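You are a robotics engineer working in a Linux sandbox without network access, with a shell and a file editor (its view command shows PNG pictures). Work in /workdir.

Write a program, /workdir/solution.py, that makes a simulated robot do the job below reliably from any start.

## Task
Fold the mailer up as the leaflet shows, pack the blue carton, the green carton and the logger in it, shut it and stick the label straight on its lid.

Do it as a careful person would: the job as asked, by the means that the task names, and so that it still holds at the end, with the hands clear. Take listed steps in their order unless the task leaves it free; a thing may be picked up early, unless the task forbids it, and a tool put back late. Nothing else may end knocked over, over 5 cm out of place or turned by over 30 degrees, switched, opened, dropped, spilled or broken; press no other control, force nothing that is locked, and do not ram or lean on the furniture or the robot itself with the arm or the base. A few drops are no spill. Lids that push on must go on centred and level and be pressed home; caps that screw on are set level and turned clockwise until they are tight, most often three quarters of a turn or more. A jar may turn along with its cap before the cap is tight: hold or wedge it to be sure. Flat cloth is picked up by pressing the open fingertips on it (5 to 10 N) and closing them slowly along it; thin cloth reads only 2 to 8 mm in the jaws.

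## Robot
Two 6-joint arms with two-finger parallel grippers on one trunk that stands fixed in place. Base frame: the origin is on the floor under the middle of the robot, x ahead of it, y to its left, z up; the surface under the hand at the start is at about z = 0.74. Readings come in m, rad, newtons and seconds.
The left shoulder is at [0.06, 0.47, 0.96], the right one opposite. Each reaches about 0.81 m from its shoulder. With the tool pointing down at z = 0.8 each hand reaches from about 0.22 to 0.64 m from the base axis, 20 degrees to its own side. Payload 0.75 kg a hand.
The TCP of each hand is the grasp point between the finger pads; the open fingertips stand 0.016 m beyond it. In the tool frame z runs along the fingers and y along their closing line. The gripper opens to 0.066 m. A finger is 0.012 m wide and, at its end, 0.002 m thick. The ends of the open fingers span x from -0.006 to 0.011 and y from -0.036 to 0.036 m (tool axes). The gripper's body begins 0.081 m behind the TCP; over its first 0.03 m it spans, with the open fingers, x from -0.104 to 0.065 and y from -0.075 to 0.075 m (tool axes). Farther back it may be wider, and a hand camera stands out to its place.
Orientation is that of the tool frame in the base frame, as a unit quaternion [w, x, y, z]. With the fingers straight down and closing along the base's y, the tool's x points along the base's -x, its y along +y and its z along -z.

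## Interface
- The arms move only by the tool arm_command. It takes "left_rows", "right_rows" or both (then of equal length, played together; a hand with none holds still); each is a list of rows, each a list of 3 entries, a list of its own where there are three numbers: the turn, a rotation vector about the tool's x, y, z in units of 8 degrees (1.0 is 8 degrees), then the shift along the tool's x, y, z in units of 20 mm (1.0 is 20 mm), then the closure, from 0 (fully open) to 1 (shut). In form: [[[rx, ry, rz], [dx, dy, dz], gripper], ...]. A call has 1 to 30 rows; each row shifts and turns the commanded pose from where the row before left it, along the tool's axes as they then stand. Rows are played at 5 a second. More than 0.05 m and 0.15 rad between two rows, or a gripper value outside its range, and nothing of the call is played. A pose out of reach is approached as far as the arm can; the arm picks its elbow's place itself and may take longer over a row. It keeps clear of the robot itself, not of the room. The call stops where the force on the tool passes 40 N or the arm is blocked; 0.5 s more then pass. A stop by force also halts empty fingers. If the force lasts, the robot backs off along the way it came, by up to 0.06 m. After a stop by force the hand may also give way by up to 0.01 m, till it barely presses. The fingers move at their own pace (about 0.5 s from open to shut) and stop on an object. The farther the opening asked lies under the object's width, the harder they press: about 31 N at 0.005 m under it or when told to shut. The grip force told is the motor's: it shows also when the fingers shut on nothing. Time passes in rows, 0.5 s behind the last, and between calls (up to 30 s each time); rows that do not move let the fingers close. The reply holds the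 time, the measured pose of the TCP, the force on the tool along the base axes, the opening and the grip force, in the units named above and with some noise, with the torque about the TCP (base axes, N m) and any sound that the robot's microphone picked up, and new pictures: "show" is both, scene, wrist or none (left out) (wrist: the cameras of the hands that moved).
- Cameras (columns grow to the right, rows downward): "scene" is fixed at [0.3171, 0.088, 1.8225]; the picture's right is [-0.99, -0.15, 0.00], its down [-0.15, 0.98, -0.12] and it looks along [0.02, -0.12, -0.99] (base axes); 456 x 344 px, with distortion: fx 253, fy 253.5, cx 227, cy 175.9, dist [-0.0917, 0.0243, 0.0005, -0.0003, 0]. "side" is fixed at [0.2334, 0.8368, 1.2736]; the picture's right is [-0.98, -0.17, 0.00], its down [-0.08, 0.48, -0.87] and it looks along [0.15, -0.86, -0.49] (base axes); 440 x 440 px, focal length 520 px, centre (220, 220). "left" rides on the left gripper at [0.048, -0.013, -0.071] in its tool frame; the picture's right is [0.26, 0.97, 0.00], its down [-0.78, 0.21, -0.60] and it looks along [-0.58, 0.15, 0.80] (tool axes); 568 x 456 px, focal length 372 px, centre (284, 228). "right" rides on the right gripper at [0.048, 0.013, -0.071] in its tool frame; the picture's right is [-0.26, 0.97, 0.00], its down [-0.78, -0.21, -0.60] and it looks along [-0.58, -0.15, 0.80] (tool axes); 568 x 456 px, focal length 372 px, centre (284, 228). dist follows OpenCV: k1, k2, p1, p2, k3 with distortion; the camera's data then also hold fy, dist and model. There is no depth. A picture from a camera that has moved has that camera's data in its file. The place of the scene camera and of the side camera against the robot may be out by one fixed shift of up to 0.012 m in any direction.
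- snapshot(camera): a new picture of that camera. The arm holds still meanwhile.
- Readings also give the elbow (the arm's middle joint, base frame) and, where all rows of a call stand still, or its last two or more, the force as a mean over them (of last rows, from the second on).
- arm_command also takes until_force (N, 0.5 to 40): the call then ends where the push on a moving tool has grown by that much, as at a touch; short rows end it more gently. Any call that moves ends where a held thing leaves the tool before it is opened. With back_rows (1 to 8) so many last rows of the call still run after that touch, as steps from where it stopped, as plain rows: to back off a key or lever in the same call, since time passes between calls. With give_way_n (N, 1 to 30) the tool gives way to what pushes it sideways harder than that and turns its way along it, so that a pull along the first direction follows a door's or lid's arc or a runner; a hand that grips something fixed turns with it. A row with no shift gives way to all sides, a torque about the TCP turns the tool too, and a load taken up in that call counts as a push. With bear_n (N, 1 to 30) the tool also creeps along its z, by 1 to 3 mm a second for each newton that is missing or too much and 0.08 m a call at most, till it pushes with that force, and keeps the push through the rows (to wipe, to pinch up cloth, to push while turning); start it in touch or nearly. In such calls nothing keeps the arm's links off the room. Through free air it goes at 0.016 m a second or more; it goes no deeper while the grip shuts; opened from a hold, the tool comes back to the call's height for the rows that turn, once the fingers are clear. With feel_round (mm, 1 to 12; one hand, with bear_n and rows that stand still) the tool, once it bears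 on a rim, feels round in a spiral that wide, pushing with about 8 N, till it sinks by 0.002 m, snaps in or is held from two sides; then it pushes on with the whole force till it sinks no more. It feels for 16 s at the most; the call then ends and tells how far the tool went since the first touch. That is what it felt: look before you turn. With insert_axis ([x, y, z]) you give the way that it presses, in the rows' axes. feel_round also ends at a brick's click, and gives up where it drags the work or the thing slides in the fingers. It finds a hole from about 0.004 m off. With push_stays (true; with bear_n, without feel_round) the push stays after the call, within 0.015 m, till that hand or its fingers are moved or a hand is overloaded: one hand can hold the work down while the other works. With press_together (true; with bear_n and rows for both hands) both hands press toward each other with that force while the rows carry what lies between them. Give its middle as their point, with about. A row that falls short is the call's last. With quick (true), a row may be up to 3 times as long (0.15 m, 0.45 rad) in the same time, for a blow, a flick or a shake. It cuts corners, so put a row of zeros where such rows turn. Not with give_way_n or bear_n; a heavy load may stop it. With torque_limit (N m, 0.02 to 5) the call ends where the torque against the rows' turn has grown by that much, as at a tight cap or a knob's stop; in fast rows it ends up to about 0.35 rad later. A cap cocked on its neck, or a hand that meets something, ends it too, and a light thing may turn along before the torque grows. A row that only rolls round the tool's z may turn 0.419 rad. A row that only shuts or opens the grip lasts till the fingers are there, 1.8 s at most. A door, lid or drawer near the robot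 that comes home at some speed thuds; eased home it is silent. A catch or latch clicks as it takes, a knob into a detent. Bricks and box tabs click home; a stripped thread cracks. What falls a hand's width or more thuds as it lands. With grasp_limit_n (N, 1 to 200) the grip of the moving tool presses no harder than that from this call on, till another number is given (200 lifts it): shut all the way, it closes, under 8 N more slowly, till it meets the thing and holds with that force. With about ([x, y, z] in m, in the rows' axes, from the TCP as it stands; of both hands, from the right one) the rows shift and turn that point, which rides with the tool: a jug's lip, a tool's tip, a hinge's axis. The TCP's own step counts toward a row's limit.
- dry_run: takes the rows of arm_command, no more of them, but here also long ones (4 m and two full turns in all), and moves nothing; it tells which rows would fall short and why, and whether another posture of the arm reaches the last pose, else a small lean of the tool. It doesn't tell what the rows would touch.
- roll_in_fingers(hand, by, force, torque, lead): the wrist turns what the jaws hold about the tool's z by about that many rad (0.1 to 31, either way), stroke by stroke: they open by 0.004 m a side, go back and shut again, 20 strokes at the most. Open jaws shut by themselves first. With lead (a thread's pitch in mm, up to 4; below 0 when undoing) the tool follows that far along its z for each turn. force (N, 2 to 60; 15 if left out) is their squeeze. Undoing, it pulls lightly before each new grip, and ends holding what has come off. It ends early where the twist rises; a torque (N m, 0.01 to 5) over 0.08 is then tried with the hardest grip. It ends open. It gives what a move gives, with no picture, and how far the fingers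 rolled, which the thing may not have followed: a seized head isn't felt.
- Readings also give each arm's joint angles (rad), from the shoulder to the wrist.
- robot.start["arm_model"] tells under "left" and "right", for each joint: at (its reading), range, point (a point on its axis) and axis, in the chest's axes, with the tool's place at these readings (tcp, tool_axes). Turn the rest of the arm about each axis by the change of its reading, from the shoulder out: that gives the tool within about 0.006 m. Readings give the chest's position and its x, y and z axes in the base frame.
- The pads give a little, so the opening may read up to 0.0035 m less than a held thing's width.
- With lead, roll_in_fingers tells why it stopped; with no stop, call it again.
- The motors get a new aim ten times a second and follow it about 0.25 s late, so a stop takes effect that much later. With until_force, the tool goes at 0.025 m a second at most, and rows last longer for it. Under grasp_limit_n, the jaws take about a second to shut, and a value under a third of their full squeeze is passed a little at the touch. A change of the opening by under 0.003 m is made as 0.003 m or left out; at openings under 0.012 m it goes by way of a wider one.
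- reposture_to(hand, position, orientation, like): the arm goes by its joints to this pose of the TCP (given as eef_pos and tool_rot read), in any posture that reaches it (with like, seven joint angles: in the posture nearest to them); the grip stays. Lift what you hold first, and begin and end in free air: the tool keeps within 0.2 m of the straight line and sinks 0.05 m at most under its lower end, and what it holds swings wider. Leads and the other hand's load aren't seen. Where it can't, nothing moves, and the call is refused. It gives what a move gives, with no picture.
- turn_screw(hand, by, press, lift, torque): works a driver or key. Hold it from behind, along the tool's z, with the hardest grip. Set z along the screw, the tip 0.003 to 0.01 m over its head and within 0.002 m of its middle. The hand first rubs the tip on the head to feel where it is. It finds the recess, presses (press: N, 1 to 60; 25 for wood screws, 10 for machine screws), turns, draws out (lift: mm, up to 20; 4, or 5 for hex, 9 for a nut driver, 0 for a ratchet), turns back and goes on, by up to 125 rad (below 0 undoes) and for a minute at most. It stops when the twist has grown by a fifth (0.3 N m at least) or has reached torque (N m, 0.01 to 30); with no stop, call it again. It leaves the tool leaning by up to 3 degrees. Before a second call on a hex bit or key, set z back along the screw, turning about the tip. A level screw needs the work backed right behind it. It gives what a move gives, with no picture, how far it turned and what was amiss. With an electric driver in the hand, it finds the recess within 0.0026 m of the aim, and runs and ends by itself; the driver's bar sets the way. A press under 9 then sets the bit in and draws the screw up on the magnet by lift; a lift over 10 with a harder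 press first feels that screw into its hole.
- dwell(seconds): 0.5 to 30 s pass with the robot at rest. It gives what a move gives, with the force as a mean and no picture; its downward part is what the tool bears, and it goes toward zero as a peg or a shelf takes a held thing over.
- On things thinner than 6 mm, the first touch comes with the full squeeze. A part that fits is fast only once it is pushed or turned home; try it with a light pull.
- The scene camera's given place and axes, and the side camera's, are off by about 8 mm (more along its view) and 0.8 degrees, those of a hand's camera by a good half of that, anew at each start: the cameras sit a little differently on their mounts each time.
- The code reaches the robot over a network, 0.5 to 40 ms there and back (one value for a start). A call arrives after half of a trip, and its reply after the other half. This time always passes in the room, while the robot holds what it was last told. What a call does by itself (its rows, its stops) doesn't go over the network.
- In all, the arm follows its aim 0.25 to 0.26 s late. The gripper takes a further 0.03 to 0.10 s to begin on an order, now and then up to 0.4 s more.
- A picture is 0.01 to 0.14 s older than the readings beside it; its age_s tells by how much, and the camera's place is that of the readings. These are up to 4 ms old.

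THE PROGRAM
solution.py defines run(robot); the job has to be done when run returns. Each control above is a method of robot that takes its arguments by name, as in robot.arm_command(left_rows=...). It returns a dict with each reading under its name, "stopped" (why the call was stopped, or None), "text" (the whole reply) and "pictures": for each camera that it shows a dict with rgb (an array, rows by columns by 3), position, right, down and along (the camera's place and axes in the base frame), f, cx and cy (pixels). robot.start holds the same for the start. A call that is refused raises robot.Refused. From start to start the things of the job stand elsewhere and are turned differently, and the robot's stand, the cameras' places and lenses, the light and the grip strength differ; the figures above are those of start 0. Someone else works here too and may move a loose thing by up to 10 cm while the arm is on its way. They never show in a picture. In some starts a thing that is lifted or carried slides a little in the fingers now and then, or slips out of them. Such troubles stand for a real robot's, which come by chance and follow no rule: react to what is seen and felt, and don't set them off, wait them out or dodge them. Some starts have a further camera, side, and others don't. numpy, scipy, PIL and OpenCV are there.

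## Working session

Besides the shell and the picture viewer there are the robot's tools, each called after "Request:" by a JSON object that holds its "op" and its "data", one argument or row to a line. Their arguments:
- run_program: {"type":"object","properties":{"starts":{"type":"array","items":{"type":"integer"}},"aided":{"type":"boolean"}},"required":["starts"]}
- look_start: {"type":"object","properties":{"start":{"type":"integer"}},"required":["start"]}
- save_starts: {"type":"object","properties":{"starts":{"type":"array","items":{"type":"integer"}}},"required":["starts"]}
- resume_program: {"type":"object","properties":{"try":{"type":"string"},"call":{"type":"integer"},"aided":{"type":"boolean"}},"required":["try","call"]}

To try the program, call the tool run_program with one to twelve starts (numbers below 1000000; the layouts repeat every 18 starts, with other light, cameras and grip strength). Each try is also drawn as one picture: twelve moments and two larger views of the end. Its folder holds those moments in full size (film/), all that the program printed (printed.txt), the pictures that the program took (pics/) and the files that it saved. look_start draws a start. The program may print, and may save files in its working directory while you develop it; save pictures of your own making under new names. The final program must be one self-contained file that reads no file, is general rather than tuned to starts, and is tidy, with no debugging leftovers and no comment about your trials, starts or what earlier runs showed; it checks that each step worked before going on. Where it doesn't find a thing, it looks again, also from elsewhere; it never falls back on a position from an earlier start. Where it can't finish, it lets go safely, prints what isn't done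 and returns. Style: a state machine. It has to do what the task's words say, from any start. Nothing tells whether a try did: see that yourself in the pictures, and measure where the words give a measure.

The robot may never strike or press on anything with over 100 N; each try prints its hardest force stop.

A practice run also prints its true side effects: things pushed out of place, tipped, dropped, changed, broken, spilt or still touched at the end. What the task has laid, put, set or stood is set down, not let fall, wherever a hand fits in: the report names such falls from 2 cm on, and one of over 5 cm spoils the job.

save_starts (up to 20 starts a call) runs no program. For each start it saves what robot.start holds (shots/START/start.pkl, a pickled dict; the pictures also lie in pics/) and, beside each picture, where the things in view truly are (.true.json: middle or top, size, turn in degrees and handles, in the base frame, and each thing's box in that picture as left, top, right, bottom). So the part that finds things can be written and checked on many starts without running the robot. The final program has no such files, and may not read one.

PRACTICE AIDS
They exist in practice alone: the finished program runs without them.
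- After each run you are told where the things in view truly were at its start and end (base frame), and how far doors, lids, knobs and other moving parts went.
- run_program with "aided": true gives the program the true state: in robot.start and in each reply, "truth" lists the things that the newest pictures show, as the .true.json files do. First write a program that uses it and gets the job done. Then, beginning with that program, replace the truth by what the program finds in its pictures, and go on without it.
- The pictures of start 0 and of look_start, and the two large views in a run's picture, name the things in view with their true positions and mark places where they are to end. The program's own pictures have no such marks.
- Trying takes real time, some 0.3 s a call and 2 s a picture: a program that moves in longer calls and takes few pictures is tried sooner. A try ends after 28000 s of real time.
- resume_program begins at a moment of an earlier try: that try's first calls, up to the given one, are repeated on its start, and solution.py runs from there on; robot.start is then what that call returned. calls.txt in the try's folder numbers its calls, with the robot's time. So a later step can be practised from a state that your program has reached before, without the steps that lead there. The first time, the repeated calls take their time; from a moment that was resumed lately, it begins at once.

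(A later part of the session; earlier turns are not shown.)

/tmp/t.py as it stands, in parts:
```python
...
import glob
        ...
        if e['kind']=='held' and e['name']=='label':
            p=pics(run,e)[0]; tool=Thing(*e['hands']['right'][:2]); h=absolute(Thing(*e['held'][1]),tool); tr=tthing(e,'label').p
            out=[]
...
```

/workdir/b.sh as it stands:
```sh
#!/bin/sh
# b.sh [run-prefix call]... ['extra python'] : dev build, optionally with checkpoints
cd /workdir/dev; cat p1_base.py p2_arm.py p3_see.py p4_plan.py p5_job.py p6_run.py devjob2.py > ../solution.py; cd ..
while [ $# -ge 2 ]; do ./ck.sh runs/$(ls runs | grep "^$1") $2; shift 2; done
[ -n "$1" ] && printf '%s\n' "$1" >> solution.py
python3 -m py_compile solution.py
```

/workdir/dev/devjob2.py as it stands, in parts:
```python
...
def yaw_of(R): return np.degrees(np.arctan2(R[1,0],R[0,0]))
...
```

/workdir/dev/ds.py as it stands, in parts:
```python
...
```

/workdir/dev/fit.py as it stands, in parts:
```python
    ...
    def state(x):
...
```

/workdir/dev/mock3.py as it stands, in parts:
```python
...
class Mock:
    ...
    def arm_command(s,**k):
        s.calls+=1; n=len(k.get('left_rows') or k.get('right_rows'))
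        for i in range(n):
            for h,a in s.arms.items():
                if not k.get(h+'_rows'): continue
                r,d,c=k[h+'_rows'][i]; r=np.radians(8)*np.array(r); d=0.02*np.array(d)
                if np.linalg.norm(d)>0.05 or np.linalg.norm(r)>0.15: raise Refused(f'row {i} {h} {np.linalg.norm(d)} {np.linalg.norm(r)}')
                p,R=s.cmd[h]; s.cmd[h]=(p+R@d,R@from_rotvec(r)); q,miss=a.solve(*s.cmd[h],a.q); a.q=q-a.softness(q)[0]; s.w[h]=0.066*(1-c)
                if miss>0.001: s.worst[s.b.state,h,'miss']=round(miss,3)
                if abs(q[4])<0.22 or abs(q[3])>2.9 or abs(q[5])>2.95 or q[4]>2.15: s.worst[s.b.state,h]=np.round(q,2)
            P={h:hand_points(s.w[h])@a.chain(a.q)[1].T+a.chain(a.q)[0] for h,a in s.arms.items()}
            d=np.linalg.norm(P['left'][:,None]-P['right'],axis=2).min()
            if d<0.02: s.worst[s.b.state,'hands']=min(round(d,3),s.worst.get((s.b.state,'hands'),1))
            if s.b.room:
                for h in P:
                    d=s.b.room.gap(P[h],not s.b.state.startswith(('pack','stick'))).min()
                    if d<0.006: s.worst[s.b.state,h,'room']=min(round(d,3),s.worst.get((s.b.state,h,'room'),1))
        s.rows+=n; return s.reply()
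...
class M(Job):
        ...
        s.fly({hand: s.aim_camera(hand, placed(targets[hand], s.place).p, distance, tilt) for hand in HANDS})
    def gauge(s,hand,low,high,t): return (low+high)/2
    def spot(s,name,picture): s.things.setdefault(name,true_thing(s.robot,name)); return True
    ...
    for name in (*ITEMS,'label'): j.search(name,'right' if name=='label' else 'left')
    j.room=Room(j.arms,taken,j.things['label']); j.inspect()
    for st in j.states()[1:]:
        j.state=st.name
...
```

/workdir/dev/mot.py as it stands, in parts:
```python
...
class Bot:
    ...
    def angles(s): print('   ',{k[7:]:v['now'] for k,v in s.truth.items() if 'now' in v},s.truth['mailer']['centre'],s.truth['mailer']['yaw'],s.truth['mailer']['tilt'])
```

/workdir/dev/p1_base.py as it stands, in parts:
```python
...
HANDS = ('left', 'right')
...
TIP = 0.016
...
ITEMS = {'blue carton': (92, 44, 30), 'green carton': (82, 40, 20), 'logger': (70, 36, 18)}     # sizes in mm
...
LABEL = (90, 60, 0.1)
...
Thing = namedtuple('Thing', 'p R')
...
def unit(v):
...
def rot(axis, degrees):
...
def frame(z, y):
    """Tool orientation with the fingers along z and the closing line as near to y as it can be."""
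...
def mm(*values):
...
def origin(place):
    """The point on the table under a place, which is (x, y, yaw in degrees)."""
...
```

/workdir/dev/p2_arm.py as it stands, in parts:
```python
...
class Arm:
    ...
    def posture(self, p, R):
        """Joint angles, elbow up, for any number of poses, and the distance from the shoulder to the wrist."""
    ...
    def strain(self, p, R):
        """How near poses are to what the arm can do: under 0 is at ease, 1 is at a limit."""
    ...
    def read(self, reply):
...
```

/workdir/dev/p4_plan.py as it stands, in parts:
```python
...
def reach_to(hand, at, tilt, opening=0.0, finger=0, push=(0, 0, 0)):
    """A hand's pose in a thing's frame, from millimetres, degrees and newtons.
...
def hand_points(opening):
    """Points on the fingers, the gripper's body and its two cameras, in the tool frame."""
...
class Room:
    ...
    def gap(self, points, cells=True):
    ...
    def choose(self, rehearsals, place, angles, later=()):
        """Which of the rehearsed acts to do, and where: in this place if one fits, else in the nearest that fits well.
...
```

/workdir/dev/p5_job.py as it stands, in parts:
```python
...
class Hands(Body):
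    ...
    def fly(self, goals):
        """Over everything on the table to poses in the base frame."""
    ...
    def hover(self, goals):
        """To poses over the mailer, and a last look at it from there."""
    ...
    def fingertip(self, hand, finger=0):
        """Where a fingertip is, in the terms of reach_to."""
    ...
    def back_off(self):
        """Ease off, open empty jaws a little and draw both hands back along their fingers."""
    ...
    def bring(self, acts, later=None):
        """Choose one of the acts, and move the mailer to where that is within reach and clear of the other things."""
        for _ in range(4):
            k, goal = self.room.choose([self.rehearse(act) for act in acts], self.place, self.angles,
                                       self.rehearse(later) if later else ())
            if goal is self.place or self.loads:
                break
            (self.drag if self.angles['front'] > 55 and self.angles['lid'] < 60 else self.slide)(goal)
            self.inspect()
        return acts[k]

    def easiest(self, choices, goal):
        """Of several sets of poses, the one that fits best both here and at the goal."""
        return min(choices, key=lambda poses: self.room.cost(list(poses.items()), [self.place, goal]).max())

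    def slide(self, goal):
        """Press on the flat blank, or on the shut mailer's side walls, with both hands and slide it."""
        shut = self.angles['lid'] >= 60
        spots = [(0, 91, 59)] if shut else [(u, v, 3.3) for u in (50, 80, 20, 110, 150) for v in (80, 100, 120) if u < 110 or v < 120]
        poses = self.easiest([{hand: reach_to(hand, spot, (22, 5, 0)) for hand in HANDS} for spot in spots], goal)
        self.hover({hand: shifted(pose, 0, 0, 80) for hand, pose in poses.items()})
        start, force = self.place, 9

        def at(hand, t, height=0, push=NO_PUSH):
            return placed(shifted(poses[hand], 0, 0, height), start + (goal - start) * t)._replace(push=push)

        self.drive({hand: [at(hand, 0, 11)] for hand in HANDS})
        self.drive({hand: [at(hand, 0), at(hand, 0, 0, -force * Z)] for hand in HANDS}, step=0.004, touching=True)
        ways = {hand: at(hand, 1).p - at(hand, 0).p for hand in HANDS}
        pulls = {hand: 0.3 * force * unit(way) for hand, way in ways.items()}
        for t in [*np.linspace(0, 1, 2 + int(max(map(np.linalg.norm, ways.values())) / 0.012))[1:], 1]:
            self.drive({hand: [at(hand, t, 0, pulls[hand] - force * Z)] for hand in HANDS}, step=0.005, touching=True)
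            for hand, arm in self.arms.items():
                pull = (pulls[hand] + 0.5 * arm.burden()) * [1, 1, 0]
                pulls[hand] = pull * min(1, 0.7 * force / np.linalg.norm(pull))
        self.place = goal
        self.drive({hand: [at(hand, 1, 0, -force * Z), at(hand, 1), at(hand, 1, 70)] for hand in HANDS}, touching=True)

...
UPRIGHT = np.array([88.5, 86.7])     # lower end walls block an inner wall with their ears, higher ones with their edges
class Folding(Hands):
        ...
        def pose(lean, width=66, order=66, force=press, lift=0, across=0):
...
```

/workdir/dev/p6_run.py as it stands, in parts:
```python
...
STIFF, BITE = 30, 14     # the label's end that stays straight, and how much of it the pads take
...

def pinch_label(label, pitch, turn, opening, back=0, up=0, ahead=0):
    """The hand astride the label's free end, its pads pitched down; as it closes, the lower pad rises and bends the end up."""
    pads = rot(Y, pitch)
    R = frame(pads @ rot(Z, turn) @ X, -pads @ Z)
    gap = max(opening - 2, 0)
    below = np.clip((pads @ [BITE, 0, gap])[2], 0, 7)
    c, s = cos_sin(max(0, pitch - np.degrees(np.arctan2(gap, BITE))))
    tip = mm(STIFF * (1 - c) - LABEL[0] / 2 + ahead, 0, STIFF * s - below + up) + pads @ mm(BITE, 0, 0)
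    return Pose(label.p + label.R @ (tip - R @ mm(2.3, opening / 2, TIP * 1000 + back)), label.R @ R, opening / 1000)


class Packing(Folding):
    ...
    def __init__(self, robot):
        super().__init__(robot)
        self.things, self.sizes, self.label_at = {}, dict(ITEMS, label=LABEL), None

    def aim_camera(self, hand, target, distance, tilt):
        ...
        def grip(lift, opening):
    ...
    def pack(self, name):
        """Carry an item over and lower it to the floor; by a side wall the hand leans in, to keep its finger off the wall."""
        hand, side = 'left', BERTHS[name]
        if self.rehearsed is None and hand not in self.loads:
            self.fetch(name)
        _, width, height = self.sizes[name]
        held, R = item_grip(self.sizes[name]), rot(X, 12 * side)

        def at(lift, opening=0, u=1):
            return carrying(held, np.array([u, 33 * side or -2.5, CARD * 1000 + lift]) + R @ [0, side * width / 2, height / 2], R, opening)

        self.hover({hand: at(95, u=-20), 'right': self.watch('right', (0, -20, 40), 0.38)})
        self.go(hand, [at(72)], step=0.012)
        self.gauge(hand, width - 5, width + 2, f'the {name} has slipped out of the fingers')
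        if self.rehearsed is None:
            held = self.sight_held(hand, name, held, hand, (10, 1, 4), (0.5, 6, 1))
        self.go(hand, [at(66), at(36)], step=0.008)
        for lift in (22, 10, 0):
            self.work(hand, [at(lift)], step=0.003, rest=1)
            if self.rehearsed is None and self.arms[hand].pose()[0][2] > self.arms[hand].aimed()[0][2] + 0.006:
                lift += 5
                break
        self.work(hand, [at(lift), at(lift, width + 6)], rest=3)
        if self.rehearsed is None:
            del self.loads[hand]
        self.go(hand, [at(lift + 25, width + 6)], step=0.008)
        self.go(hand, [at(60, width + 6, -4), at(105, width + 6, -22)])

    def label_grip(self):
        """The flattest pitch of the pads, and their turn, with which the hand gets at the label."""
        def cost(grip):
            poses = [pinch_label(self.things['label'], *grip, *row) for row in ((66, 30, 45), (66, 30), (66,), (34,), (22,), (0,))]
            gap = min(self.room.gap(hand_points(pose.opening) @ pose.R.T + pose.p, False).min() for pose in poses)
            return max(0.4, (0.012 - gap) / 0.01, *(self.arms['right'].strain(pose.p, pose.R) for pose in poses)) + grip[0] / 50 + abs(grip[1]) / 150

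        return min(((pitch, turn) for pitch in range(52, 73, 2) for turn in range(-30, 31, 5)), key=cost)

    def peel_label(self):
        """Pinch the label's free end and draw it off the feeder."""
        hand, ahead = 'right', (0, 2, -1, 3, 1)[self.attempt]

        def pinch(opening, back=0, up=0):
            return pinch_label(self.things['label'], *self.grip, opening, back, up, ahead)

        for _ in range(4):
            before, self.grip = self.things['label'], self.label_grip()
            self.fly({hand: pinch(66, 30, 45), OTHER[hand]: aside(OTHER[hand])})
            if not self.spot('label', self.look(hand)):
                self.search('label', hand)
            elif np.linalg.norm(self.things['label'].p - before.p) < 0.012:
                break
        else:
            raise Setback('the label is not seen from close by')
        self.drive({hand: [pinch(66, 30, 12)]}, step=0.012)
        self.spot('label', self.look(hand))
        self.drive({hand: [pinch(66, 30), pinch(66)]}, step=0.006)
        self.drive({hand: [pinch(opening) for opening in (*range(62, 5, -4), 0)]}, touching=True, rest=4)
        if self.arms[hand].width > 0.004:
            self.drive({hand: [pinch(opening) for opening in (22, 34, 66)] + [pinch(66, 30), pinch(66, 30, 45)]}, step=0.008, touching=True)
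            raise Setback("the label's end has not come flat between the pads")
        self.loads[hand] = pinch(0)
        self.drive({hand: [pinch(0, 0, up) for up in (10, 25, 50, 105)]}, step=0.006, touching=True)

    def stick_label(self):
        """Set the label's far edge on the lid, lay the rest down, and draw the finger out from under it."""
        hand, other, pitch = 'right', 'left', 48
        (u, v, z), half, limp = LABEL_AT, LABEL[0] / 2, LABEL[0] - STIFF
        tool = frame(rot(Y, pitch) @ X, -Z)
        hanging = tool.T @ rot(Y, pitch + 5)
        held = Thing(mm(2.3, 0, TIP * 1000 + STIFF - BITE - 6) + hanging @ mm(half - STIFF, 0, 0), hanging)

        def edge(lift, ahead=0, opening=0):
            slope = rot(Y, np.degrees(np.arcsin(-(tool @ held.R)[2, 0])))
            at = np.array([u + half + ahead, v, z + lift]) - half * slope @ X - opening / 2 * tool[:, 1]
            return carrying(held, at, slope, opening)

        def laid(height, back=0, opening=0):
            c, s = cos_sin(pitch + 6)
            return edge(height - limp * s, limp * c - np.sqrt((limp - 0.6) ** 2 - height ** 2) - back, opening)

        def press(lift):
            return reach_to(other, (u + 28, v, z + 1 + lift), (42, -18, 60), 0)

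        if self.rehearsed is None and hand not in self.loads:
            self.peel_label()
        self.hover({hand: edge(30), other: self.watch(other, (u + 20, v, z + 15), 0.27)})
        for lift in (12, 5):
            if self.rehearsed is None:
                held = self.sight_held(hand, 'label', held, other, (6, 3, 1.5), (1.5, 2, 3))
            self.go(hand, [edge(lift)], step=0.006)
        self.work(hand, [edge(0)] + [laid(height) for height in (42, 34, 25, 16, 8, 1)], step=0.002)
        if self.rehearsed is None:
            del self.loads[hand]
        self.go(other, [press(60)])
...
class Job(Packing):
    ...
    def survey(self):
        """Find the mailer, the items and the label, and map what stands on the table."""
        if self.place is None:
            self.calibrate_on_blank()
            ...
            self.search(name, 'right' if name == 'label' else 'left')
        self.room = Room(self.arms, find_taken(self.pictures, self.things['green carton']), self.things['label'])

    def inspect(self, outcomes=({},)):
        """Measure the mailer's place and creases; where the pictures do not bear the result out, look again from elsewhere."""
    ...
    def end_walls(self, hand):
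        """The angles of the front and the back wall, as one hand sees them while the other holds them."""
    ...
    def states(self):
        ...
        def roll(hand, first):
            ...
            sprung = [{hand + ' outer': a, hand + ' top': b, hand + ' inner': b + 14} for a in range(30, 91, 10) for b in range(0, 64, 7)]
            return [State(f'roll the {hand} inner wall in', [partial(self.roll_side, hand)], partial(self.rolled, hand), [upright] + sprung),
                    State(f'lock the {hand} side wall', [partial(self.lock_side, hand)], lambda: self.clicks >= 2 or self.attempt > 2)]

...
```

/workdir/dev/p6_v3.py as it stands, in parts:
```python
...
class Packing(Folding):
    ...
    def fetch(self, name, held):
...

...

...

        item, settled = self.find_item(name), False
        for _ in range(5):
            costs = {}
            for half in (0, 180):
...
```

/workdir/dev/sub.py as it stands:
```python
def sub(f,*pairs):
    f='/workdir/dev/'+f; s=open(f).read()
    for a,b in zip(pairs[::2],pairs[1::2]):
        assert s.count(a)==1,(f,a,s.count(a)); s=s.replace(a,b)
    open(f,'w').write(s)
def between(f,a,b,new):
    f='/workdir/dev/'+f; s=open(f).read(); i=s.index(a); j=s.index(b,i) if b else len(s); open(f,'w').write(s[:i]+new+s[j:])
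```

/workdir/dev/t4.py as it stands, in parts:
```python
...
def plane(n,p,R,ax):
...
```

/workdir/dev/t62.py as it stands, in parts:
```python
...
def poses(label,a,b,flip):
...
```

View /workdir/v/a.png

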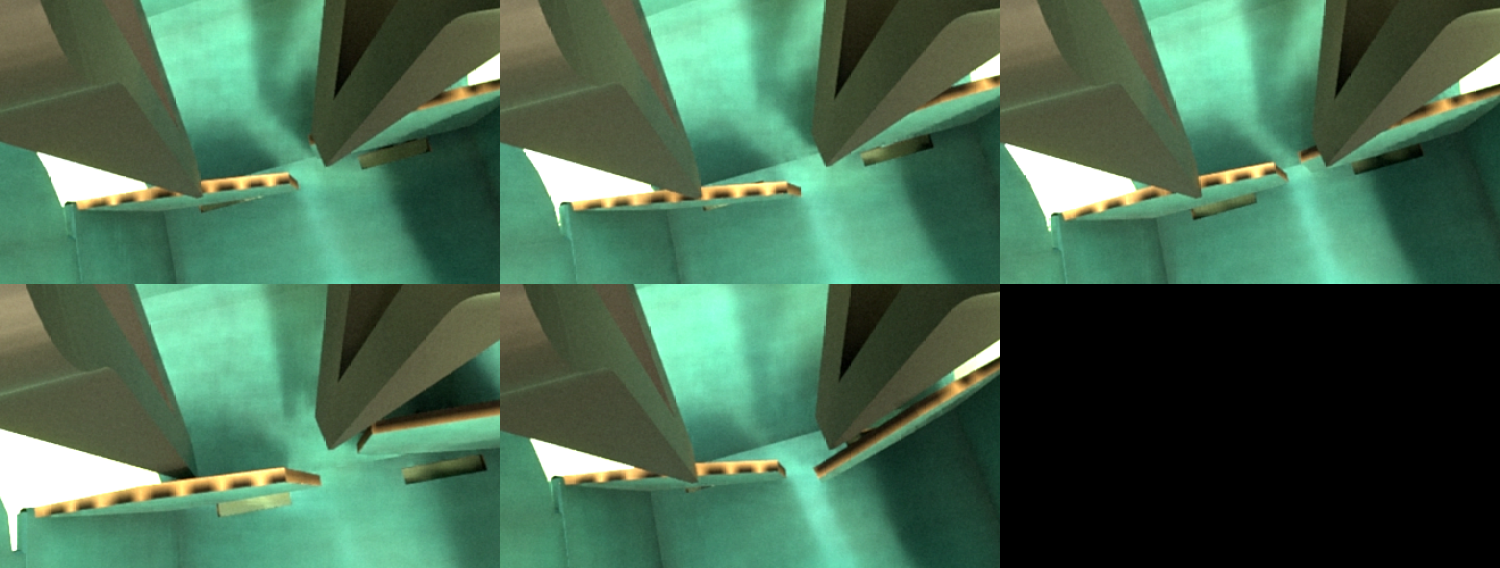

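```bash
cd /workdir; sed -n 5,16p dev/ds.py; sed -i "s/p=pics(run,e)/p=pics(run.split('\/')[-1],e)/" /tmp/t.py; python3 /tmp/t.py
```

```text
D=os.path.dirname(os.path.abspath(__file__))
def load_parts(g,parts=('p1_base','p2_arm','p3_see','p4_plan','p5_job','p6_run')):
    for p in parts: exec(compile(open(f'{D}/{p}.py').read(),p,'exec'),g)
def start_of(n): return pickle.load(open(f'{D}/../shots/{n%18}/start.pkl','rb'))
def shots(run):
    fs=sorted(glob.glob(f'{D}/../runs/{run}/pics/*.png'),key=lambda f:int(os.path.basename(f).split('_')[0]))
    first=os.path.basename(fs[0]).split('_')[0]
    return [f for f in fs if os.path.basename(f).split('_')[0]!=first]
def picture(f):
    d=json.load(open(f[:-4]+'.json')); d['rgb']=np.array(Image.open(f).convert('RGB')); d['name']=f[:-4].split('_')[-1]; d['file']=f; return d
def log(run): return pickle.load(open(f'{D}/../runs/{run}/log.pkl','rb'))
54 645 ['0.76/2', '0.74/2', '0.47/13', '0.47/21']
54 647 ['0.75/2', '0.76/2', '0.74/1', '0.50/22']
55 624 ['0.45/2', '0.45/3', '0.45/2', '0.45/2']
55 626 ['0.52/3', '0.53/3', '0.51/2', '0.29/21']
56 582 ['0.00/69', '0.00/81', '0.02/57', '0.12/43']
56 601 ['0.00/69', '0.00/80', '0.00/57', '0.04/44']
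56 618 ['0.77/3', '0.78/3', '0.76/2', '0.79/2']
56 620 ['0.77/4', '0.76/4', '0.76/3', '0.45/22']
58 638 ['0.80/1', '0.80/1', '0.79/1', '0.46/20']
58 640 ['0.79/2', '0.79/3', '0.78/2', '0.51/15']
60 601 ['0.00/70', '0.02/82', '0.00/58', '0.00/48']
60 619 ['0.85/2', '0.86/2', '0.86/2', '0.82/2']
60 621 ['0.81/3', '0.83/3', '0.81/2', '0.69/3']
61 599 ['0.63/3', '0.60/3', '0.37/28', '0.36/28']
61 601 ['0.60/4', '0.58/5', '0.62/3', '0.40/26']
62 621 ['0.00/71', '0.00/82', '0.00/59', '0.00/49']
62 637 ['0.41/22', '0.20/11', '0.28/39', '0.28/39']
62 639 ['0.42/24', '0.59/11', '0.34/32', '0.31/41']
63 603 ['0.74/2', '0.76/2', '0.75/1', '0.46/19']
63 605 ['0.78/2', '0.80/2', '0.75/2', '0.46/21']
```

```bash
cd /workdir; python3 - <<'E'
exec(open('dev/sub.py').read())
sub('p6_run.py',
"hand, ahead = 'right', (0, 2, -1, 3, 1)[self.attempt]","hand, ahead = 'right', (-1.5, 0.5, -3.5, 2, -1.5)[self.attempt]",
"""        tool = frame(rot(Y, pitch) @ X, -Z)
        hanging = tool.T @ rot(Y, pitch + 5)
        held = Thing(mm(2.3, 0, TIP * 1000 + STIFF - BITE - 6) + hanging @ mm(half - STIFF, 0, 0), hanging)
""","""        if self.rehearsed is None and hand not in self.loads:
            self.peel_label()
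        tool = label_tool(pitch, self.grip[1])
        hanging = tool.T @ rot(Y, pitch + 5)
        held = Thing(mm(2.3, 0, TIP * 1000) + hanging @ mm(half - BITE, 0, 0), hanging)
""",
"""        if self.rehearsed is None and hand not in self.loads:
            self.peel_label()
        self.hover({hand: edge(30)""","""        self.hover({hand: edge(30)""",
"""def pinch_label(label""","""def label_tool(pitch, turn):
    \"\"\"The hand's orientation to the label, with its pads pitched down and its fingers turned in the pads' plane.\"\"\"
    pads = rot(Y, pitch)
    return frame(pads @ rot(Z, turn) @ X, -pads @ Z)


def pinch_label(label""",
"""    pads = rot(Y, pitch)
    R = frame(pads @ rot(Z, turn) @ X, -pads @ Z)
    gap""","""    pads, R = rot(Y, pitch), label_tool(pitch, turn)
    gap""",
"self.things, self.sizes, self.label_at = {}, dict(ITEMS, label=LABEL), None","self.things, self.sizes = {}, dict(ITEMS, label=LABEL)\n        self.grip = self.label_at = None",
"""self.things['green carton']), self.things['label'])
""","""self.things['green carton']), self.things['label'])
        self.grip = self.label_grip()
""")
sub('mock3.py',"j.things['label']); j.inspect()","j.things['label']); j.grip=j.label_grip(); print(' grip',j.grip,end=''); j.inspect()",
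"    def gauge(s,hand,low,high,t)","    def end_walls(s,hand): s.fly({hand: s.aim_camera(hand, origin(s.place) + mm(0, 0, 20), 0.36, (11, 5, 65))}); return UPRIGHT\n    def gauge(s,hand,low,high,t)")
E
tail -5 dev/mock3.py; grep -h -B1 -A3 "stopped in row" runs/074_start{58,64,65}/out.txt | cut -c1-150 | head -40
```

```text
            if c>0.7: print(' COST',st.name,round(c,2),end='')
            act(); j.angles.update(AFTER.get(st.name,{})); j.inspect()
        except (Setback,Refused) as e: print(' !!',st.name,e,end=''); j.holder=None; j.rehearsed=None; j.angles.update(AFTER.get(st.name,{}))
    j.finish()
    print('\n  ',m.calls,'calls',m.rows,'rows','%.0f s'%(time.time()-t0)); [print('   near limit',k,v) for k,v in m.worst.items()]
  slide [370. -20. -30.]
   > 45 stopped in row 3 (right hand): the force on the tool passed its limit at 40 N (the readings are from after the stop); the commanded pose is no
pry the left side flap: a move was stopped
  [50]  | [326.5 -39.1 -36. ] [-0.5 -0.8  0. ] 
  slide [370. -20. -30.]
--
  slide [390.  60.   0.]
   > 112 stopped in row 3 (right hand): the force on the tool passed its limit at 40 N (the readings are from after the stop); the commanded pose is n
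pry the front wall: a move was stopped
  [117]  | [348.   60.7  -8.3] [ 0.4 -0.8 -0.3] 
  slide [390.  60.   0.]
   > 123 stopped in row 3 (right hand): the force on the tool passed its limit at 40 N (the readings are from after the stop); the commanded pose is n
pry the front wall: a move was stopped
  [128]  | [350.9  61.6  -9.1] [ 0.4 -0.9 -0.1] 
  slide [390.  60.   0.]
--
  slide [440. -50. -10.]
   > 125 stopped in row 3 (right hand): the force on the tool passed its limit at 40 N (the readings are from after the stop); the commanded pose is n
raise the front wall: a move was stopped
  [130]  | [405.1 -40.9  -1. ] [ 0.6 -0.5  0. ] 
  slide [440. -50. -10.]
   > 136 stopped in row 2 (right hand): the force on the tool passed its limit at 40 N (the readings are from after the stop); the commanded pose is n
raise the front wall: a move was stopped
  [141] Li=19(15) | [410.  -42.3  -1.9] [0.4 0.1 0.1] 
  by left
--
  [405] back=72(74) Rw=-3(-1) | [459.2 -34.7  -7.9] [0.6 0.8 0.1] 
   > 414 stopped in row 23 (left hand): the force on the tool passed its limit at 40 N (the readings are from after the stop); the commanded pose is n
roll the left inner wall in: a move was stopped
  [419] front=72(88) back=74(85) Lbe=80(110) Lo=52(52) Lt=56(45) Li=56(62) | [464.6 -39.2 -14.8] [1.1 0.2 0.2] 
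  [440] Lbe=81(78) Lt=56(38) Li=56(69) | [454.7 -37.4 -11.3] [ 1.2  1.1 -0.3] 
```

```bash
cd /workdir; grep -n "" runs/075_start58/out.txt | sed -n 6,34p | cut -c1-150
```

```text
6:  [39]  | [324.4 -39.6 -35.7] [ 0.2 -0.4  0.3] 
7:  slide [389. -17. -38.]
8:      44 l tip [21.5 80.3  4.2] err [1.5 0.4 0.8] F [ 4.4 -5.4 14.6] w 0.0
9:      44 r tip [19.7 80.6  2.3] err [-0.3  0.6 -1. ] F [ 0.8  1.  11.5] w 0.0
10:      45 l tip [27.1 87.1  3.9] err [ 0.1 -2.1  0.6] F [-10.4   7.   16.4] w 0.0
11:      45 r tip [22.5 73.3  2.1] err [-3.5  2.3 -1.1] F [-10.4 -11.9  18.1] w 0.0
12:      46 l tip [34.3 97.3  3.9] err [ 0.1 -1.1  0.6] F [-10.4   6.2  15.6] w 0.0
13:      46 r tip [27.7 62.5  2.6] err [-4.2  0.8 -0.7] F [-10.   -7.6  15.2] w 0.0
14:      47 l tip [ 42.1 107.2   3.7] err [ 0.8 -0.4  0.4] F [-9.5  5.8 16.4] w 0.0
15:      47 r tip [34.5 53.   2.3] err [-3.4  0.6 -1. ] F [-10.2  -8.1  14.9] w 0.0
16:      48 l tip [ 49.  116.4   3.5] err [ 0.7 -0.4  0.2] F [-11.1   6.9  15.9] w 0.0
17:      48 r tip [41.6 43.6  2.4] err [-2.3  0.4 -0.9] F [-9.7 -7.8 14.8] w 0.0
18:      49 l tip [ 55.3 125.8   3.6] err [ 0.  -0.2  0.3] F [-11.7   7.5  15.5] w 0.0
19:      49 r tip [48.6 34.3  2.3] err [-1.3  0.3 -1. ] F [-10.5  -9.7  16.3] w 0.0
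20:      50 l tip [ 62.6 134.6   3.4] err [ 0.2 -0.6  0.1] F [-11.9   7.   17.7] w 0.0
21:      50 r tip [55.1 26.   2.3] err [-0.9  1.2 -1. ] F [-10.9  -8.5  14.7] w 0.0
22:      51 l tip [ 62.9 135.    3.4] err [ 0.5 -0.2  0.1] F [-4.3  0.3 16. ] w 0.0
23:      51 r tip [56.  25.5  2.9] err [ 0.   0.7 -0.4] F [-9.  -5.1 11.9] w 0.0
24:      52 l tip [21.6 79.2 73.9] err [ 1.5 -0.8  0.7] F [ 1.   0.1 -6.4] w 0.0
25:      52 r tip [18.  79.2 73.4] err [-2.  -0.8  0.1] F [-0.5  0.6 -5.2] w 0.0
26:  [56]  | [385.7 -20.8 -40.1] [-0.6 -0.6 -0.1] 
27:      61 r tip [234.9  38.7   2.9] err [-1.  -1.2 -0. ] F [ 7.1  4.1 19. ] w 65.5
28:      62 r tip [232.6  39.4   2.2] err [-3.2 -0.5 -0.3] F [ 1.3  1.  18. ] w 65.8
29:      63 r tip [232.7  39.7   1.1] err [-3.2 -0.3 -0.4] F [-8.5 -4.  23.1] w 66.0
30:      64 r tip [230.5  41.    1.5] err [-2.6  1.1 -0.1] F [12.4  6.7  9.2] w 62.3
31:      66 r tip [222.3  41.2  14. ] err [-6.9  1.2 -4.5] F [ 0.2  1.1 21.8] w 44.2
32:      67 r tip [229.4  41.3  20. ] err [0.2 1.2 1.5] F [-1.3 -2.5  2.3] w 65.5
33:      68 r tip [227.9  39.8  89.3] err [-1.2 -0.2  0.8] F [ 1.2  1.6 -5.2] w 66.0
34:  [72] tuck=9(10) | [384.6 -19.  -40.5] [ 0.3 -0.8 -0.5] 
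```

```bash
cd /workdir; python3 - <<'E'
exec(open('dev/sub.py').read())
sub('p5_job.py',
"""        pulls = {hand: 0.3 * force * unit(way) for hand, way in ways.items()}
        for t in [*np.linspace(0, 1, 2 + int(max(map(np.linalg.norm, ways.values())) / 0.012))[1:], 1]:
""","""        pulls = {hand: 0.5 * force * unit(way) for hand, way in ways.items()}
        length = max(map(np.linalg.norm, ways.values()))
        for t in np.minimum(1, np.r_[0.003, 0.007, np.arange(0.014, length + 0.02, 0.012)] / length):
""",
"pull * min(1, 0.7 * force / np.linalg.norm(pull))","pull * min(1, 0.9 * force / np.linalg.norm(pull))",
"""        for _ in range(4):
            k, goal = self.room.choose(""","""        for _ in range(5):
            k, goal = self.room.choose(""",
"""            (self.drag if self.angles['front'] > 55 and self.angles['lid'] < 60 else self.slide)(goal)
""","""            try:
                (self.drag if self.angles['front'] > 55 and self.angles['lid'] < 60 else self.slide)(goal)
            except Setback as setback:
                print(f'moving the mailer: {setback}')
                self.back_off()
""",
"""        \"\"\"Of several sets of poses, the one that fits best both here and at the goal.\"\"\"
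        return min(choices, key=lambda poses: self.room.cost(list(poses.items()), [self.place, goal]).max())
""","""        \"\"\"Of several sets of poses, the one that fits best here and, as far as may be, at the goal.\"\"\"
        return min(choices, key=lambda poses: (self.room.cost(list(poses.items()), [self.place, goal]) + [0.15, 0]).max())
""")
sub('p6_run.py',"partial(self.rolled, hand), [upright] + sprung),","partial(self.rolled, hand), [upright] + sprung, 6),")
E
./b.sh; (timeout 560 python3 dev/mock3.py 0 1 2 3 4 5 6 7 8 > /tmp/m1.txt 2>&1 &  timeout 560 python3 dev/mock3.py 9 10 11 12 13 14 15 16 17 > /tmp/m2.txt 2>&1; wait); cat /tmp/m1.txt /tmp/m2.txt | sed 's/ [sd]:[a-z ]*\[[-0-9 ]*\]//g; s/np.float64//g' | grep -v "calls" | cut -c1-200
```

```text
start 0 [334. -28. -24.] grip (52, -10)
   near limit ('pry the left side flap', 'right', 'room') 0.0
   near limit ('shut the lid', 'hands') 0.015
   near limit ('stick the label on', 'hands') 0.017
start 1 [327.  29. -38.] grip (66, -20)
   near limit ('shut the lid', 'hands') 0.014
   near limit ('stick the label on', 'right', 'room') 0.005
   near limit ('stick the label on', 'hands') 0.015
start 2 [353.  70.  -2.] grip (52, -15)
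   near limit ('shut the lid', 'hands') 0.013
   near limit ('stick the label on', 'hands') 0.014
start 3 [365. -15. -27.] grip (52, -15)
   near limit ('pry the left side flap', 'left', 'room') 0.005
   near limit ('shut the lid', 'hands') 0.014
   near limit ('stick the label on', 'hands') 0.014
start 4 [324. -40. -36.] grip (56, -5)
   near limit ('pry the left side flap', 'right') [ 1.   0.5  2.1 -0.6  0.2  2.3]
   near limit ('pry the left side flap', 'right', 'room') -0.002
   near limit ('shut the lid', 'hands') 0.015
start 5 [283.  15.   0.] grip (54, 5) nudge logger 0.044 nudge logger 0.014 !! stick the label on the right hand cannot reach [ 0.3 -0.4  0.9]
   near limit ('pack the logger', 'left', 'room') 0.004
   near limit ('shut the lid', 'hands') 0.015
start 6 [331.  71.   0.] grip (52, -5)
   near limit ('shut the lid', 'hands') 0.015
start 7 [339.  -3.   8.] grip (52, -10)
   near limit ('shut the lid', 'hands') 0.015
   near limit ('stick the label on', 'hands') 0.017
start 8 [273.  53. -31.] grip (68, 0)
   near limit ('shut the lid', 'hands') 0.015
   near limit ('stick the label on', 'right', 'room') 0.005
start 9 [372.  25. -12.] grip (52, 0)
   near limit ('raise the back wall', 'left', 'room') 0.006
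   near limit ('shut the lid', 'hands') 0.015
start 10 [258.  22.  15.] grip (60, -5)
   near limit ('shut the lid', 'hands') 0.015
start 11 [320. -10. -17.] grip (52, -10)
   near limit ('pry the right side flap', 'right', 'room') 0.005
   near limit ('shut the lid', 'hands') 0.015
   near limit ('stick the label on', 'hands') 0.017
start 12 [333. 111.   1.] grip (52, 0)
   near limit ('raise the back wall', 'left', 'room') 0.006
   near limit ('raise the right side wall', 'hands') 0.009
   near limit ('raise the left side wall', 'hands') 0.009
   near limit ('shut the lid', 'hands') 0.015
start 13 [385.  16.  34.] grip (52, 0)
   near limit ('shut the lid', 'hands') 0.015
start 14 [339.  22.  21.] grip (52, 0)
   near limit ('shut the lid', 'hands') 0.015
start 15 [280. -17.  16.] grip (60, -5)
   near limit ('pry the right side flap', 'right', 'room') 0.005
   near limit ('shut the lid', 'hands') 0.015
   near limit ('stick the label on', 'right', 'room') 0.006
start 16 [319.  -8. -12.] grip (52, -5)
   near limit ('shut the lid', 'hands') 0.015
start 17 [340.  48.   0.] grip (52, 0)
   near limit ('shut the lid', 'hands') 0.015
```

```bash
cd /workdir; cat > /tmp/t.py <<'E'
src=open('/workdir/dev/mock3.py').read()
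src=src.replace("if d<0.02: s.worst","if d<0.02 and s.b.state.startswith('stick') and i==n-1: print('\\n hands',s.calls,round(d,3),[(s.b.fingertip(h)) for h in HANDS],[hand_points(s.w[h])[k] for h,k in zip(HANDS,np.unravel_index(np.linalg.norm(P['left'][:,None]-P['right'],axis=2).argmin(),(len(P['left']),)*2))]*np.array(1000),end='')\n            if d<0.02: s.worst")
src=src.replace("if d<0.006: s.worst","if d<0.002 and i==n-1 and s.calls%3==0: k=s.b.room.gap(P[h],not s.b.state.startswith(('pack','stick'))).argmin(); print('\\n room',s.calls,h,round(d,3),P[h][k]*1000,hand_points(s.w[h])[k]*1000,s.b.fingertip(h),end='')\n                    if d<0.006: s.worst")
src=src.replace("print(' !!',st.name,e,end='')","print(' !!',st.name,e,[(f.name,f.lineno,f.line[:70]) for f in traceback.extract_tb(e.__traceback__)][1:3],j.arms['right'].q)")
exec(src)
E
python3 /tmp/t.py 1 4 5 | sed 's/np.float64//g' | cut -c1-330 | grep -v "near limit"
```

```text
start 1 [327.  29. -38.] grip (66, -20) s:pry left side  [33  0  0] s:pry front wall [39  0  0] s:raise front wa [ 39   0 -20] d:pry tuck flap [ 36  -7 -30] d:raise back wall [ 33  -6 -10] d:fold left back e [ 35  -6 -10] d:fold right back  [44 -2  0] d:roll left inner  [ 46  -2 -10] d:roll right inner [46  5 10] d:pack blue car
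 hands 388 0.017 [array([ 28.1, -22.1, 112.7]), array([-24.3,  19.8,  68. ])] [[ 20. -75. -81.]
 [-35. -75. -81.]]
 hands 390 0.02 [array([24.7, -9.3, 36.8]), array([-24.3,  19.8,  68. ])] [[ 20. -75. -81.]
 [-26. -39. -50.]]
   411 calls 3793 rows 40 s
start 4 [324. -40. -36.] grip (56, -5) s:pry left side  [ 37  -1 -30]
 room 9 right -0.002 [ 188.  -137.4  835.3] [  65.  -28. -111.] [19.7 83.1 10. ] s:pry front wall [39 -1  0] s:raise front wa [ 39  -1 -20] d:pry tuck flap [ 39  -3 -40] d:raise back wall [ 33  -1 -10] d:fold left back e [42 -2  0] d:fold right back  [45  0  0] d:raise right side [46  1 10] d:raise left side  [46 -8  0] d:roll l
   429 calls 3986 rows 40 s
start 5 [283.  15.   0.] grip (54, 5) s:pry left side  [33 -2  0] s:pry front wall [39 -2  0] s:raise front wa [ 39  -2 -20] d:pry tuck flap [ 33 -10 -20] d:raise back wall [ 32  -8 -10] d:fold left back e [ 35  -6 -10] d:fold right back  [43  0  0] d:raise right side [43  1 10] d:raise left side  [46 -4  0] d:roll left inner  [

   419 calls 4023 rows 41 s
```

```bash
cd /workdir; python3 - <<'E'
exec(open('dev/sub.py').read())
sub('p5_job.py',
"poses = self.easiest([{hand: reach_to(hand, spot, (22, 5, 0)) for hand in HANDS} for spot in spots], goal)",
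"""tilts = ((22, 5, 0), (22, -6, 0), (12, -6, 0))
        poses = self.easiest([{hand: reach_to(hand, spot, tilt) for hand in HANDS} for tilt in tilts for spot in spots], goal)""",
"key=lambda poses: (self.room.cost(list(poses.items()), [self.place, goal]) + [0.15, 0]).max())","key=lambda poses: max(0.2, *self.room.cost(list(poses.items()), [self.place, goal]) + [0.15, 0]))")
sub('p6_run.py',"(42, -18, 60), 0)","(42, -18 + min(0, self.grip[1]) / 4, 60), 0)")
E
./b.sh; python3 /tmp/t.py 0 4 5 | sed 's/ [sd]:[a-z ]*\[[-0-9 ]*\]//g; s/np.float64//g' | cut -c1-430
```

```text
start 0 [334. -28. -24.] grip (52, -10)
   421 calls 3910 rows 39 s
   near limit ('shut the lid', 'hands') 0.015
start 4 [324. -40. -36.] grip (56, -5)
   428 calls 3981 rows 31 s
   near limit ('shut the lid', 'hands') 0.015
start 5 [283.  15.   0.] grip (54, 5) nudge logger 0.044 nudge logger 0.014 !! stick the label on the right hand cannot reach [ 0.3 -0.4  0.9] [('stick_label', 1708, 'self.peel_label()'), ('peel_label', 1693, 'self.drive({hand: [pinch(66, 30, 12)]}, step=0.012)')] [-0.  -0.4  2.7  0.9  0.5 -2.9]

   419 calls 4021 rows 30 s
   near limit ('pack the logger', 'left', 'room') 0.004
   near limit ('shut the lid', 'hands') 0.015
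```

```bash
cd /workdir; cat > /tmp/t2.py <<'E'
import sys
src=open('/workdir/dev/mock3.py').read()
src=src[:src.index("    for st in j.states()")]+'''
    a=j.arms['right']; L=j.things['label']; print(' label',L.p*1000,yaw_of(L.R))
    for grip in [j.grip]+([(52,0),(52,15),(58,0),(62,0),(66,0),(60,-15),(70,-10)] if n==5 else []):
        poses = [pinch_label(L, *grip, *row) for row in ((66, 30, 45), (66,30,12),(66, 30), (66,), (34,), (22,), (0,),(0,0,50),(0,0,105))]
        if n==5 or max(a.strain(p.p,p.R) for p in poses)>0.6: print('   ',grip,np.array([a.strain(p.p,p.R) for p in poses]),'gap %.0f'%(1000*min(j.room.gap(hand_points(pose.opening) @ pose.R.T + pose.p, False).min() for pose in poses)),a.posture(poses[1].p,poses[1].R))
print(a.range.T)
'''
exec(src)
E
python3 /tmp/t2.py 0 1 2 3 4 5 6 7 8 9 10 11 12 13 14 15 16 17 | sed 's/np.float64//g' | cut -c1-200
```

```text
start 0 [334. -28. -24.] grip (52, -10) label [ 395. -325.  815.] 20.0
start 1 [327.  29. -38.] grip (66, -20) label [ 306. -380.  815.] 18.0
start 2 [353.  70.  -2.] grip (52, -15) label [ 416. -320.  815.] 24.000000000000004
start 3 [365. -15. -27.] grip (52, -15) label [ 451. -387.  815.] 14.999999999999998
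start 4 [324. -40. -36.] grip (56, -5) label [ 337. -311.  815.] -14.0
start 5 [283.  15.   0.] grip (54, 5) label [ 350. -379.  815.] 29.000000000000004
    (54, 5) [ 0.5  1.4  0.5  0.4  0.5  0.6  0.5  0.8 -0.8] gap 17 (array([-0. , -0.3,  2.7,  1.3,  0.4,  3. ]), (0.17719526523274884))
    (52, 0) [ 0.6  1.1  1.   0.7  0.9  1.   0.8  0.8 -0.5] gap 14 (array([ 0.1, -0.3,  2.8,  1.5,  0.2,  2.9]), (0.16083126912553453))
    (52, 15) [ 1.8  0.5 -0.  -0.2  0.1  0.2  0.1  1.6  0.7] gap 23 (array([-0.2, -0.1,  2.7,  1.2,  0.7,  2.9]), (0.1949317383747487))
    (58, 0) [ 0.2  1.1  1.3  1.5  1.3  1.3  1.5  0.4 -1. ] gap 17 (array([ 0.2, -0.3,  2.7,  0.9,  0.2, -2.7]), (0.1838755643271141))
    (62, 0) [-0.2  0.8  1.1  1.7  1.7  1.8  1.3 -0.1 -1.4] gap 22 (array([ 0.2, -0.2,  2.7,  0.5,  0.3, -2.4]), (0.19942236224332657))
    (66, 0) [-0.6  0.4  0.7  1.5  1.5  1.4  0.9 -0.6 -1.8] gap 27 (array([ 0.2, -0.2,  2.6,  0.3,  0.4, -2.2]), (0.21500123827089124))
    (60, -15) [-0.1  0.7  0.8  1.   0.9  0.9  1.   0.2 -1. ] gap 12 (array([ 0.5, -0.2,  2.7, -1.1,  0.3, -0.5]), (0.18349777143947965))
    (70, -10) [-0.9  0.1  0.4  1.1  1.1  1.   0.6 -0.9 -2. ] gap 28 (array([ 0.4, -0.2,  2.6, -0.4,  0.4, -1.3]), (0.2233025323078815))
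start 6 [331.  71.   0.] grip (52, -5) label [ 390. -273.  815.] 10.0
start 7 [339.  -3.   8.] grip (52, -10) label [ 378. -356.  815.] 14.999999999999998
start 8 [273.  53. -31.] grip (68, 0) label [ 293. -310.  815.] 1.0
start 9 [372.  25. -12.] grip (52, 0) label [ 361. -253.  815.] -28.0
start 10 [258.  22.  15.] grip (60, -5) label [ 335. -298.  815.] 14.999999999999998
start 11 [320. -10. -17.] grip (52, -10) label [ 404. -356.  815.] 9.0
start 12 [333. 111.   1.] grip (52, 0) label [ 388. -255.  815.] -11.0
start 13 [385.  16.  34.] grip (52, 0) label [ 353. -304.  815.] -7.0
start 14 [339.  22.  21.] grip (52, 0) label [ 392. -294.  815.] -29.000000000000004
start 15 [280. -17.  16.] grip (60, -5) label [ 301. -357.  815.] 1.0
start 16 [319.  -8. -12.] grip (52, -5) label [ 363. -378.  815.] 3.0000000000000004
start 17 [340.  48.   0.] grip (52, 0) label [ 359. -316.  815.] 7.0
[[-3.1 -1.8  0.  -3.1 -1.8 -3.1]
 [ 3.1  1.2  3.1  3.1  2.2  3.1]]
```

```bash
cd /workdir; cat > /tmp/t2.py <<'E'
import sys
src=open('/workdir/dev/mock3.py').read()
src=src[:src.index("    for st in j.states()")]+'''
    a=j.arms['right']; L=j.things['label']; print(' label',L.p*1000,yaw_of(L.R))
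    rows=((66, 30, 45), (66,30,28),(66,30,12),(66, 30), (66,), (34,), (22,), (0,),(0,0,25),(0,0,50),(0,0,75),(0,0,105))
    print('   ',np.arange(-30,41,5))
    for pitch in range(48,77,4):
        print(pitch,np.array([max(a.strain(p.p,p.R) for p in [pinch_label(L,pitch,t,*row) for row in rows]) for t in range(-30,41,5)]),
          np.array([int(1000*min(j.room.gap(hand_points(pose.opening) @ pose.R.T + pose.p, False).min() for pose in [pinch_label(L,pitch,t,*row) for row in rows])) for t in range(-30,41,10)]))
'''
exec(src)
E
python3 /tmp/t2.py 5 | sed 's/np.float64//g' | cut -c1-200
```

```text
start 5 [283.  15.   0.] grip (54, 5) label [ 350. -379.  815.] 29.000000000000004
    [-30 -25 -20 -15 -10  -5   0   5  10  15  20  25  30  35  40]
48 [0.9 1.2 1.4 1.5 2.2 1.9 1.6 1.6 1.9 1.6 1.8 1.9 1.6 1.4 1.3] [-10  -4   4  10  14  15  27  38]
52 [0.7 0.9 1.1 1.2 2.  2.1 1.4 1.8 1.9 1.8 1.8 1.8 1.7 1.9 1.8] [-6  3 10 13 19 23 30 42]
56 [0.4 0.6 0.8 1.  1.9 2.3 1.4 1.8 1.9 1.9 1.8 1.9 1.7 1.9 1.8] [-1  9 11 15 21 29 33 45]
60 [0.2 0.3 0.5 1.  1.9 2.4 1.7 1.7 1.9 1.9 1.9 1.9 1.9 1.8 2. ] [ 6 11 13 17 24 32 41 51]
64 [-0.1  0.   0.2  1.   1.8  2.3  1.6  1.4  1.8  1.9  1.9  1.8  1.9  1.9  1.9] [11 12 19 25 30 35 44 54]
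68 [-0.4 -0.3  0.1  0.8  1.4  1.6  1.3  0.6  0.4  1.   1.3  1.6  1.7  1.9  1.9] [13 17 23 31 35 41 48 58]
72 [-0.7 -0.6 -0.1  0.5  0.9  1.   0.8  0.3 -0.3 -0.   0.5  0.8  1.1  1.3  1.4] [15 22 31 38 43 47 52 62]
76 [-1.  -1.  -0.5 -0.1  0.2  0.3  0.1 -0.2 -0.7 -0.8 -0.3  0.1  0.4  0.7  0.9] [20 28 38 46 51 53 57 66]
```

```bash
cd /workdir; python3 - <<'E'
exec(open('dev/sub.py').read())
sub('p6_run.py',
"""            poses = [pinch_label(self.things['label'], *grip, *row) for row in ((66, 30, 45), (66, 30), (66,), (34,), (22,), (0,))]
""","""            poses = [pinch_label(self.things['label'], *grip, *row) for row in rows]
""",
"""            return max(0.4, (0.012 - gap) / 0.01, *(self.arms['right'].strain(pose.p, pose.R) for pose in poses)) + grip[0] / 50 + abs(grip[1]) / 150

""","""            strain = self.arms['right'].strain(np.array([pose.p for pose in poses]), np.array([pose.R for pose in poses])).max()
            return max(0.4, (0.014 - gap) / 0.01, strain) + grip[0] / 60 + abs(grip[1]) / 150

        rows = [(66, 30, up) for up in (45, 28, 12, 0)] + [(66,), (34,), (22,)] + [(0, 0, up) for up in range(0, 106, 21)]
""")
E
./b.sh; cat > /tmp/t2.py <<'E'
import sys
src=open('/workdir/dev/mock3.py').read()
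src=src[:src.index("    for st in j.states()")]+'''
    a=j.arms['right']; L=j.things['label']
    rows=((66, 30, 45), (66,30,28),(66,30,12),(66, 30), (66,), (34,), (22,), (0,),(0,0,25),(0,0,50),(0,0,75),(0,0,105))
    P=[pinch_label(L,*j.grip,*row) for row in rows]
    print(' %.1f'%max(a.strain(p.p,p.R) for p in P),int(1000*min(j.room.gap(hand_points(pose.opening) @ pose.R.T + pose.p, False).min() for pose in P)),end='; ')
'''
exec(src)
E
python3 /tmp/t2.py 0 1 2 3 4 5 6 7 8 9 10 11 12 13 14 15 16 17 | sed 's/np.float64//g; s/\[[-0-9. ]*\]//g; s/start//g; s/grip//g'; python3 /tmp/t.py 5 1 | sed 's/ [sd]:[a-z ]*\[[-0-9 ]*\]//g; s/np.float64//g' | cut -c1-330
```

```text
 0   (52, -15) -0.3 28;  1   (68, -15) 0.4 16;  2   (52, -15) 0.2 39;  3   (52, -15) 0.4 74;  4   (60, 0) -0.8 14;  5   (60, -25) 0.3 10;  6   (52, -5) -0.2 33;  7   (52, -10) 0.2 20;  8   (72, 0) -0.0 11;  9   (52, 0) -2.8 20;  10   (60, -5) 0.4 10;  11   (52, -10) -0.0 35;  12   (52, 0) -1.4 34;  13   (52, 0) -0.9 15;  14   (52, 0) -2.3 40;  15   (62, -5) 0.3 12;  16   (52, -5) 0.3 16;  17   (52, 0) 0.3 18; start 5 [283.  15.   0.] grip (60, -25) nudge logger 0.044 nudge logger 0.014
   436 calls 4173 rows 38 s
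   near limit ('pack the logger', 'left', 'room') 0.004
   near limit ('shut the lid', 'hands') 0.014
   near limit ('stick the label on', 'hands') 0.016
start 1 [327.  29. -38.] grip (68, -15)
   411 calls 3780 rows 36 s
   near limit ('shut the lid', 'hands') 0.014
```

```bash
cd /workdir; ./b.sh; cp dev/p5_job.py dev/p5_v5.py; cp dev/p6_run.py dev/p6_v5.py
```

```text
(no output)
```

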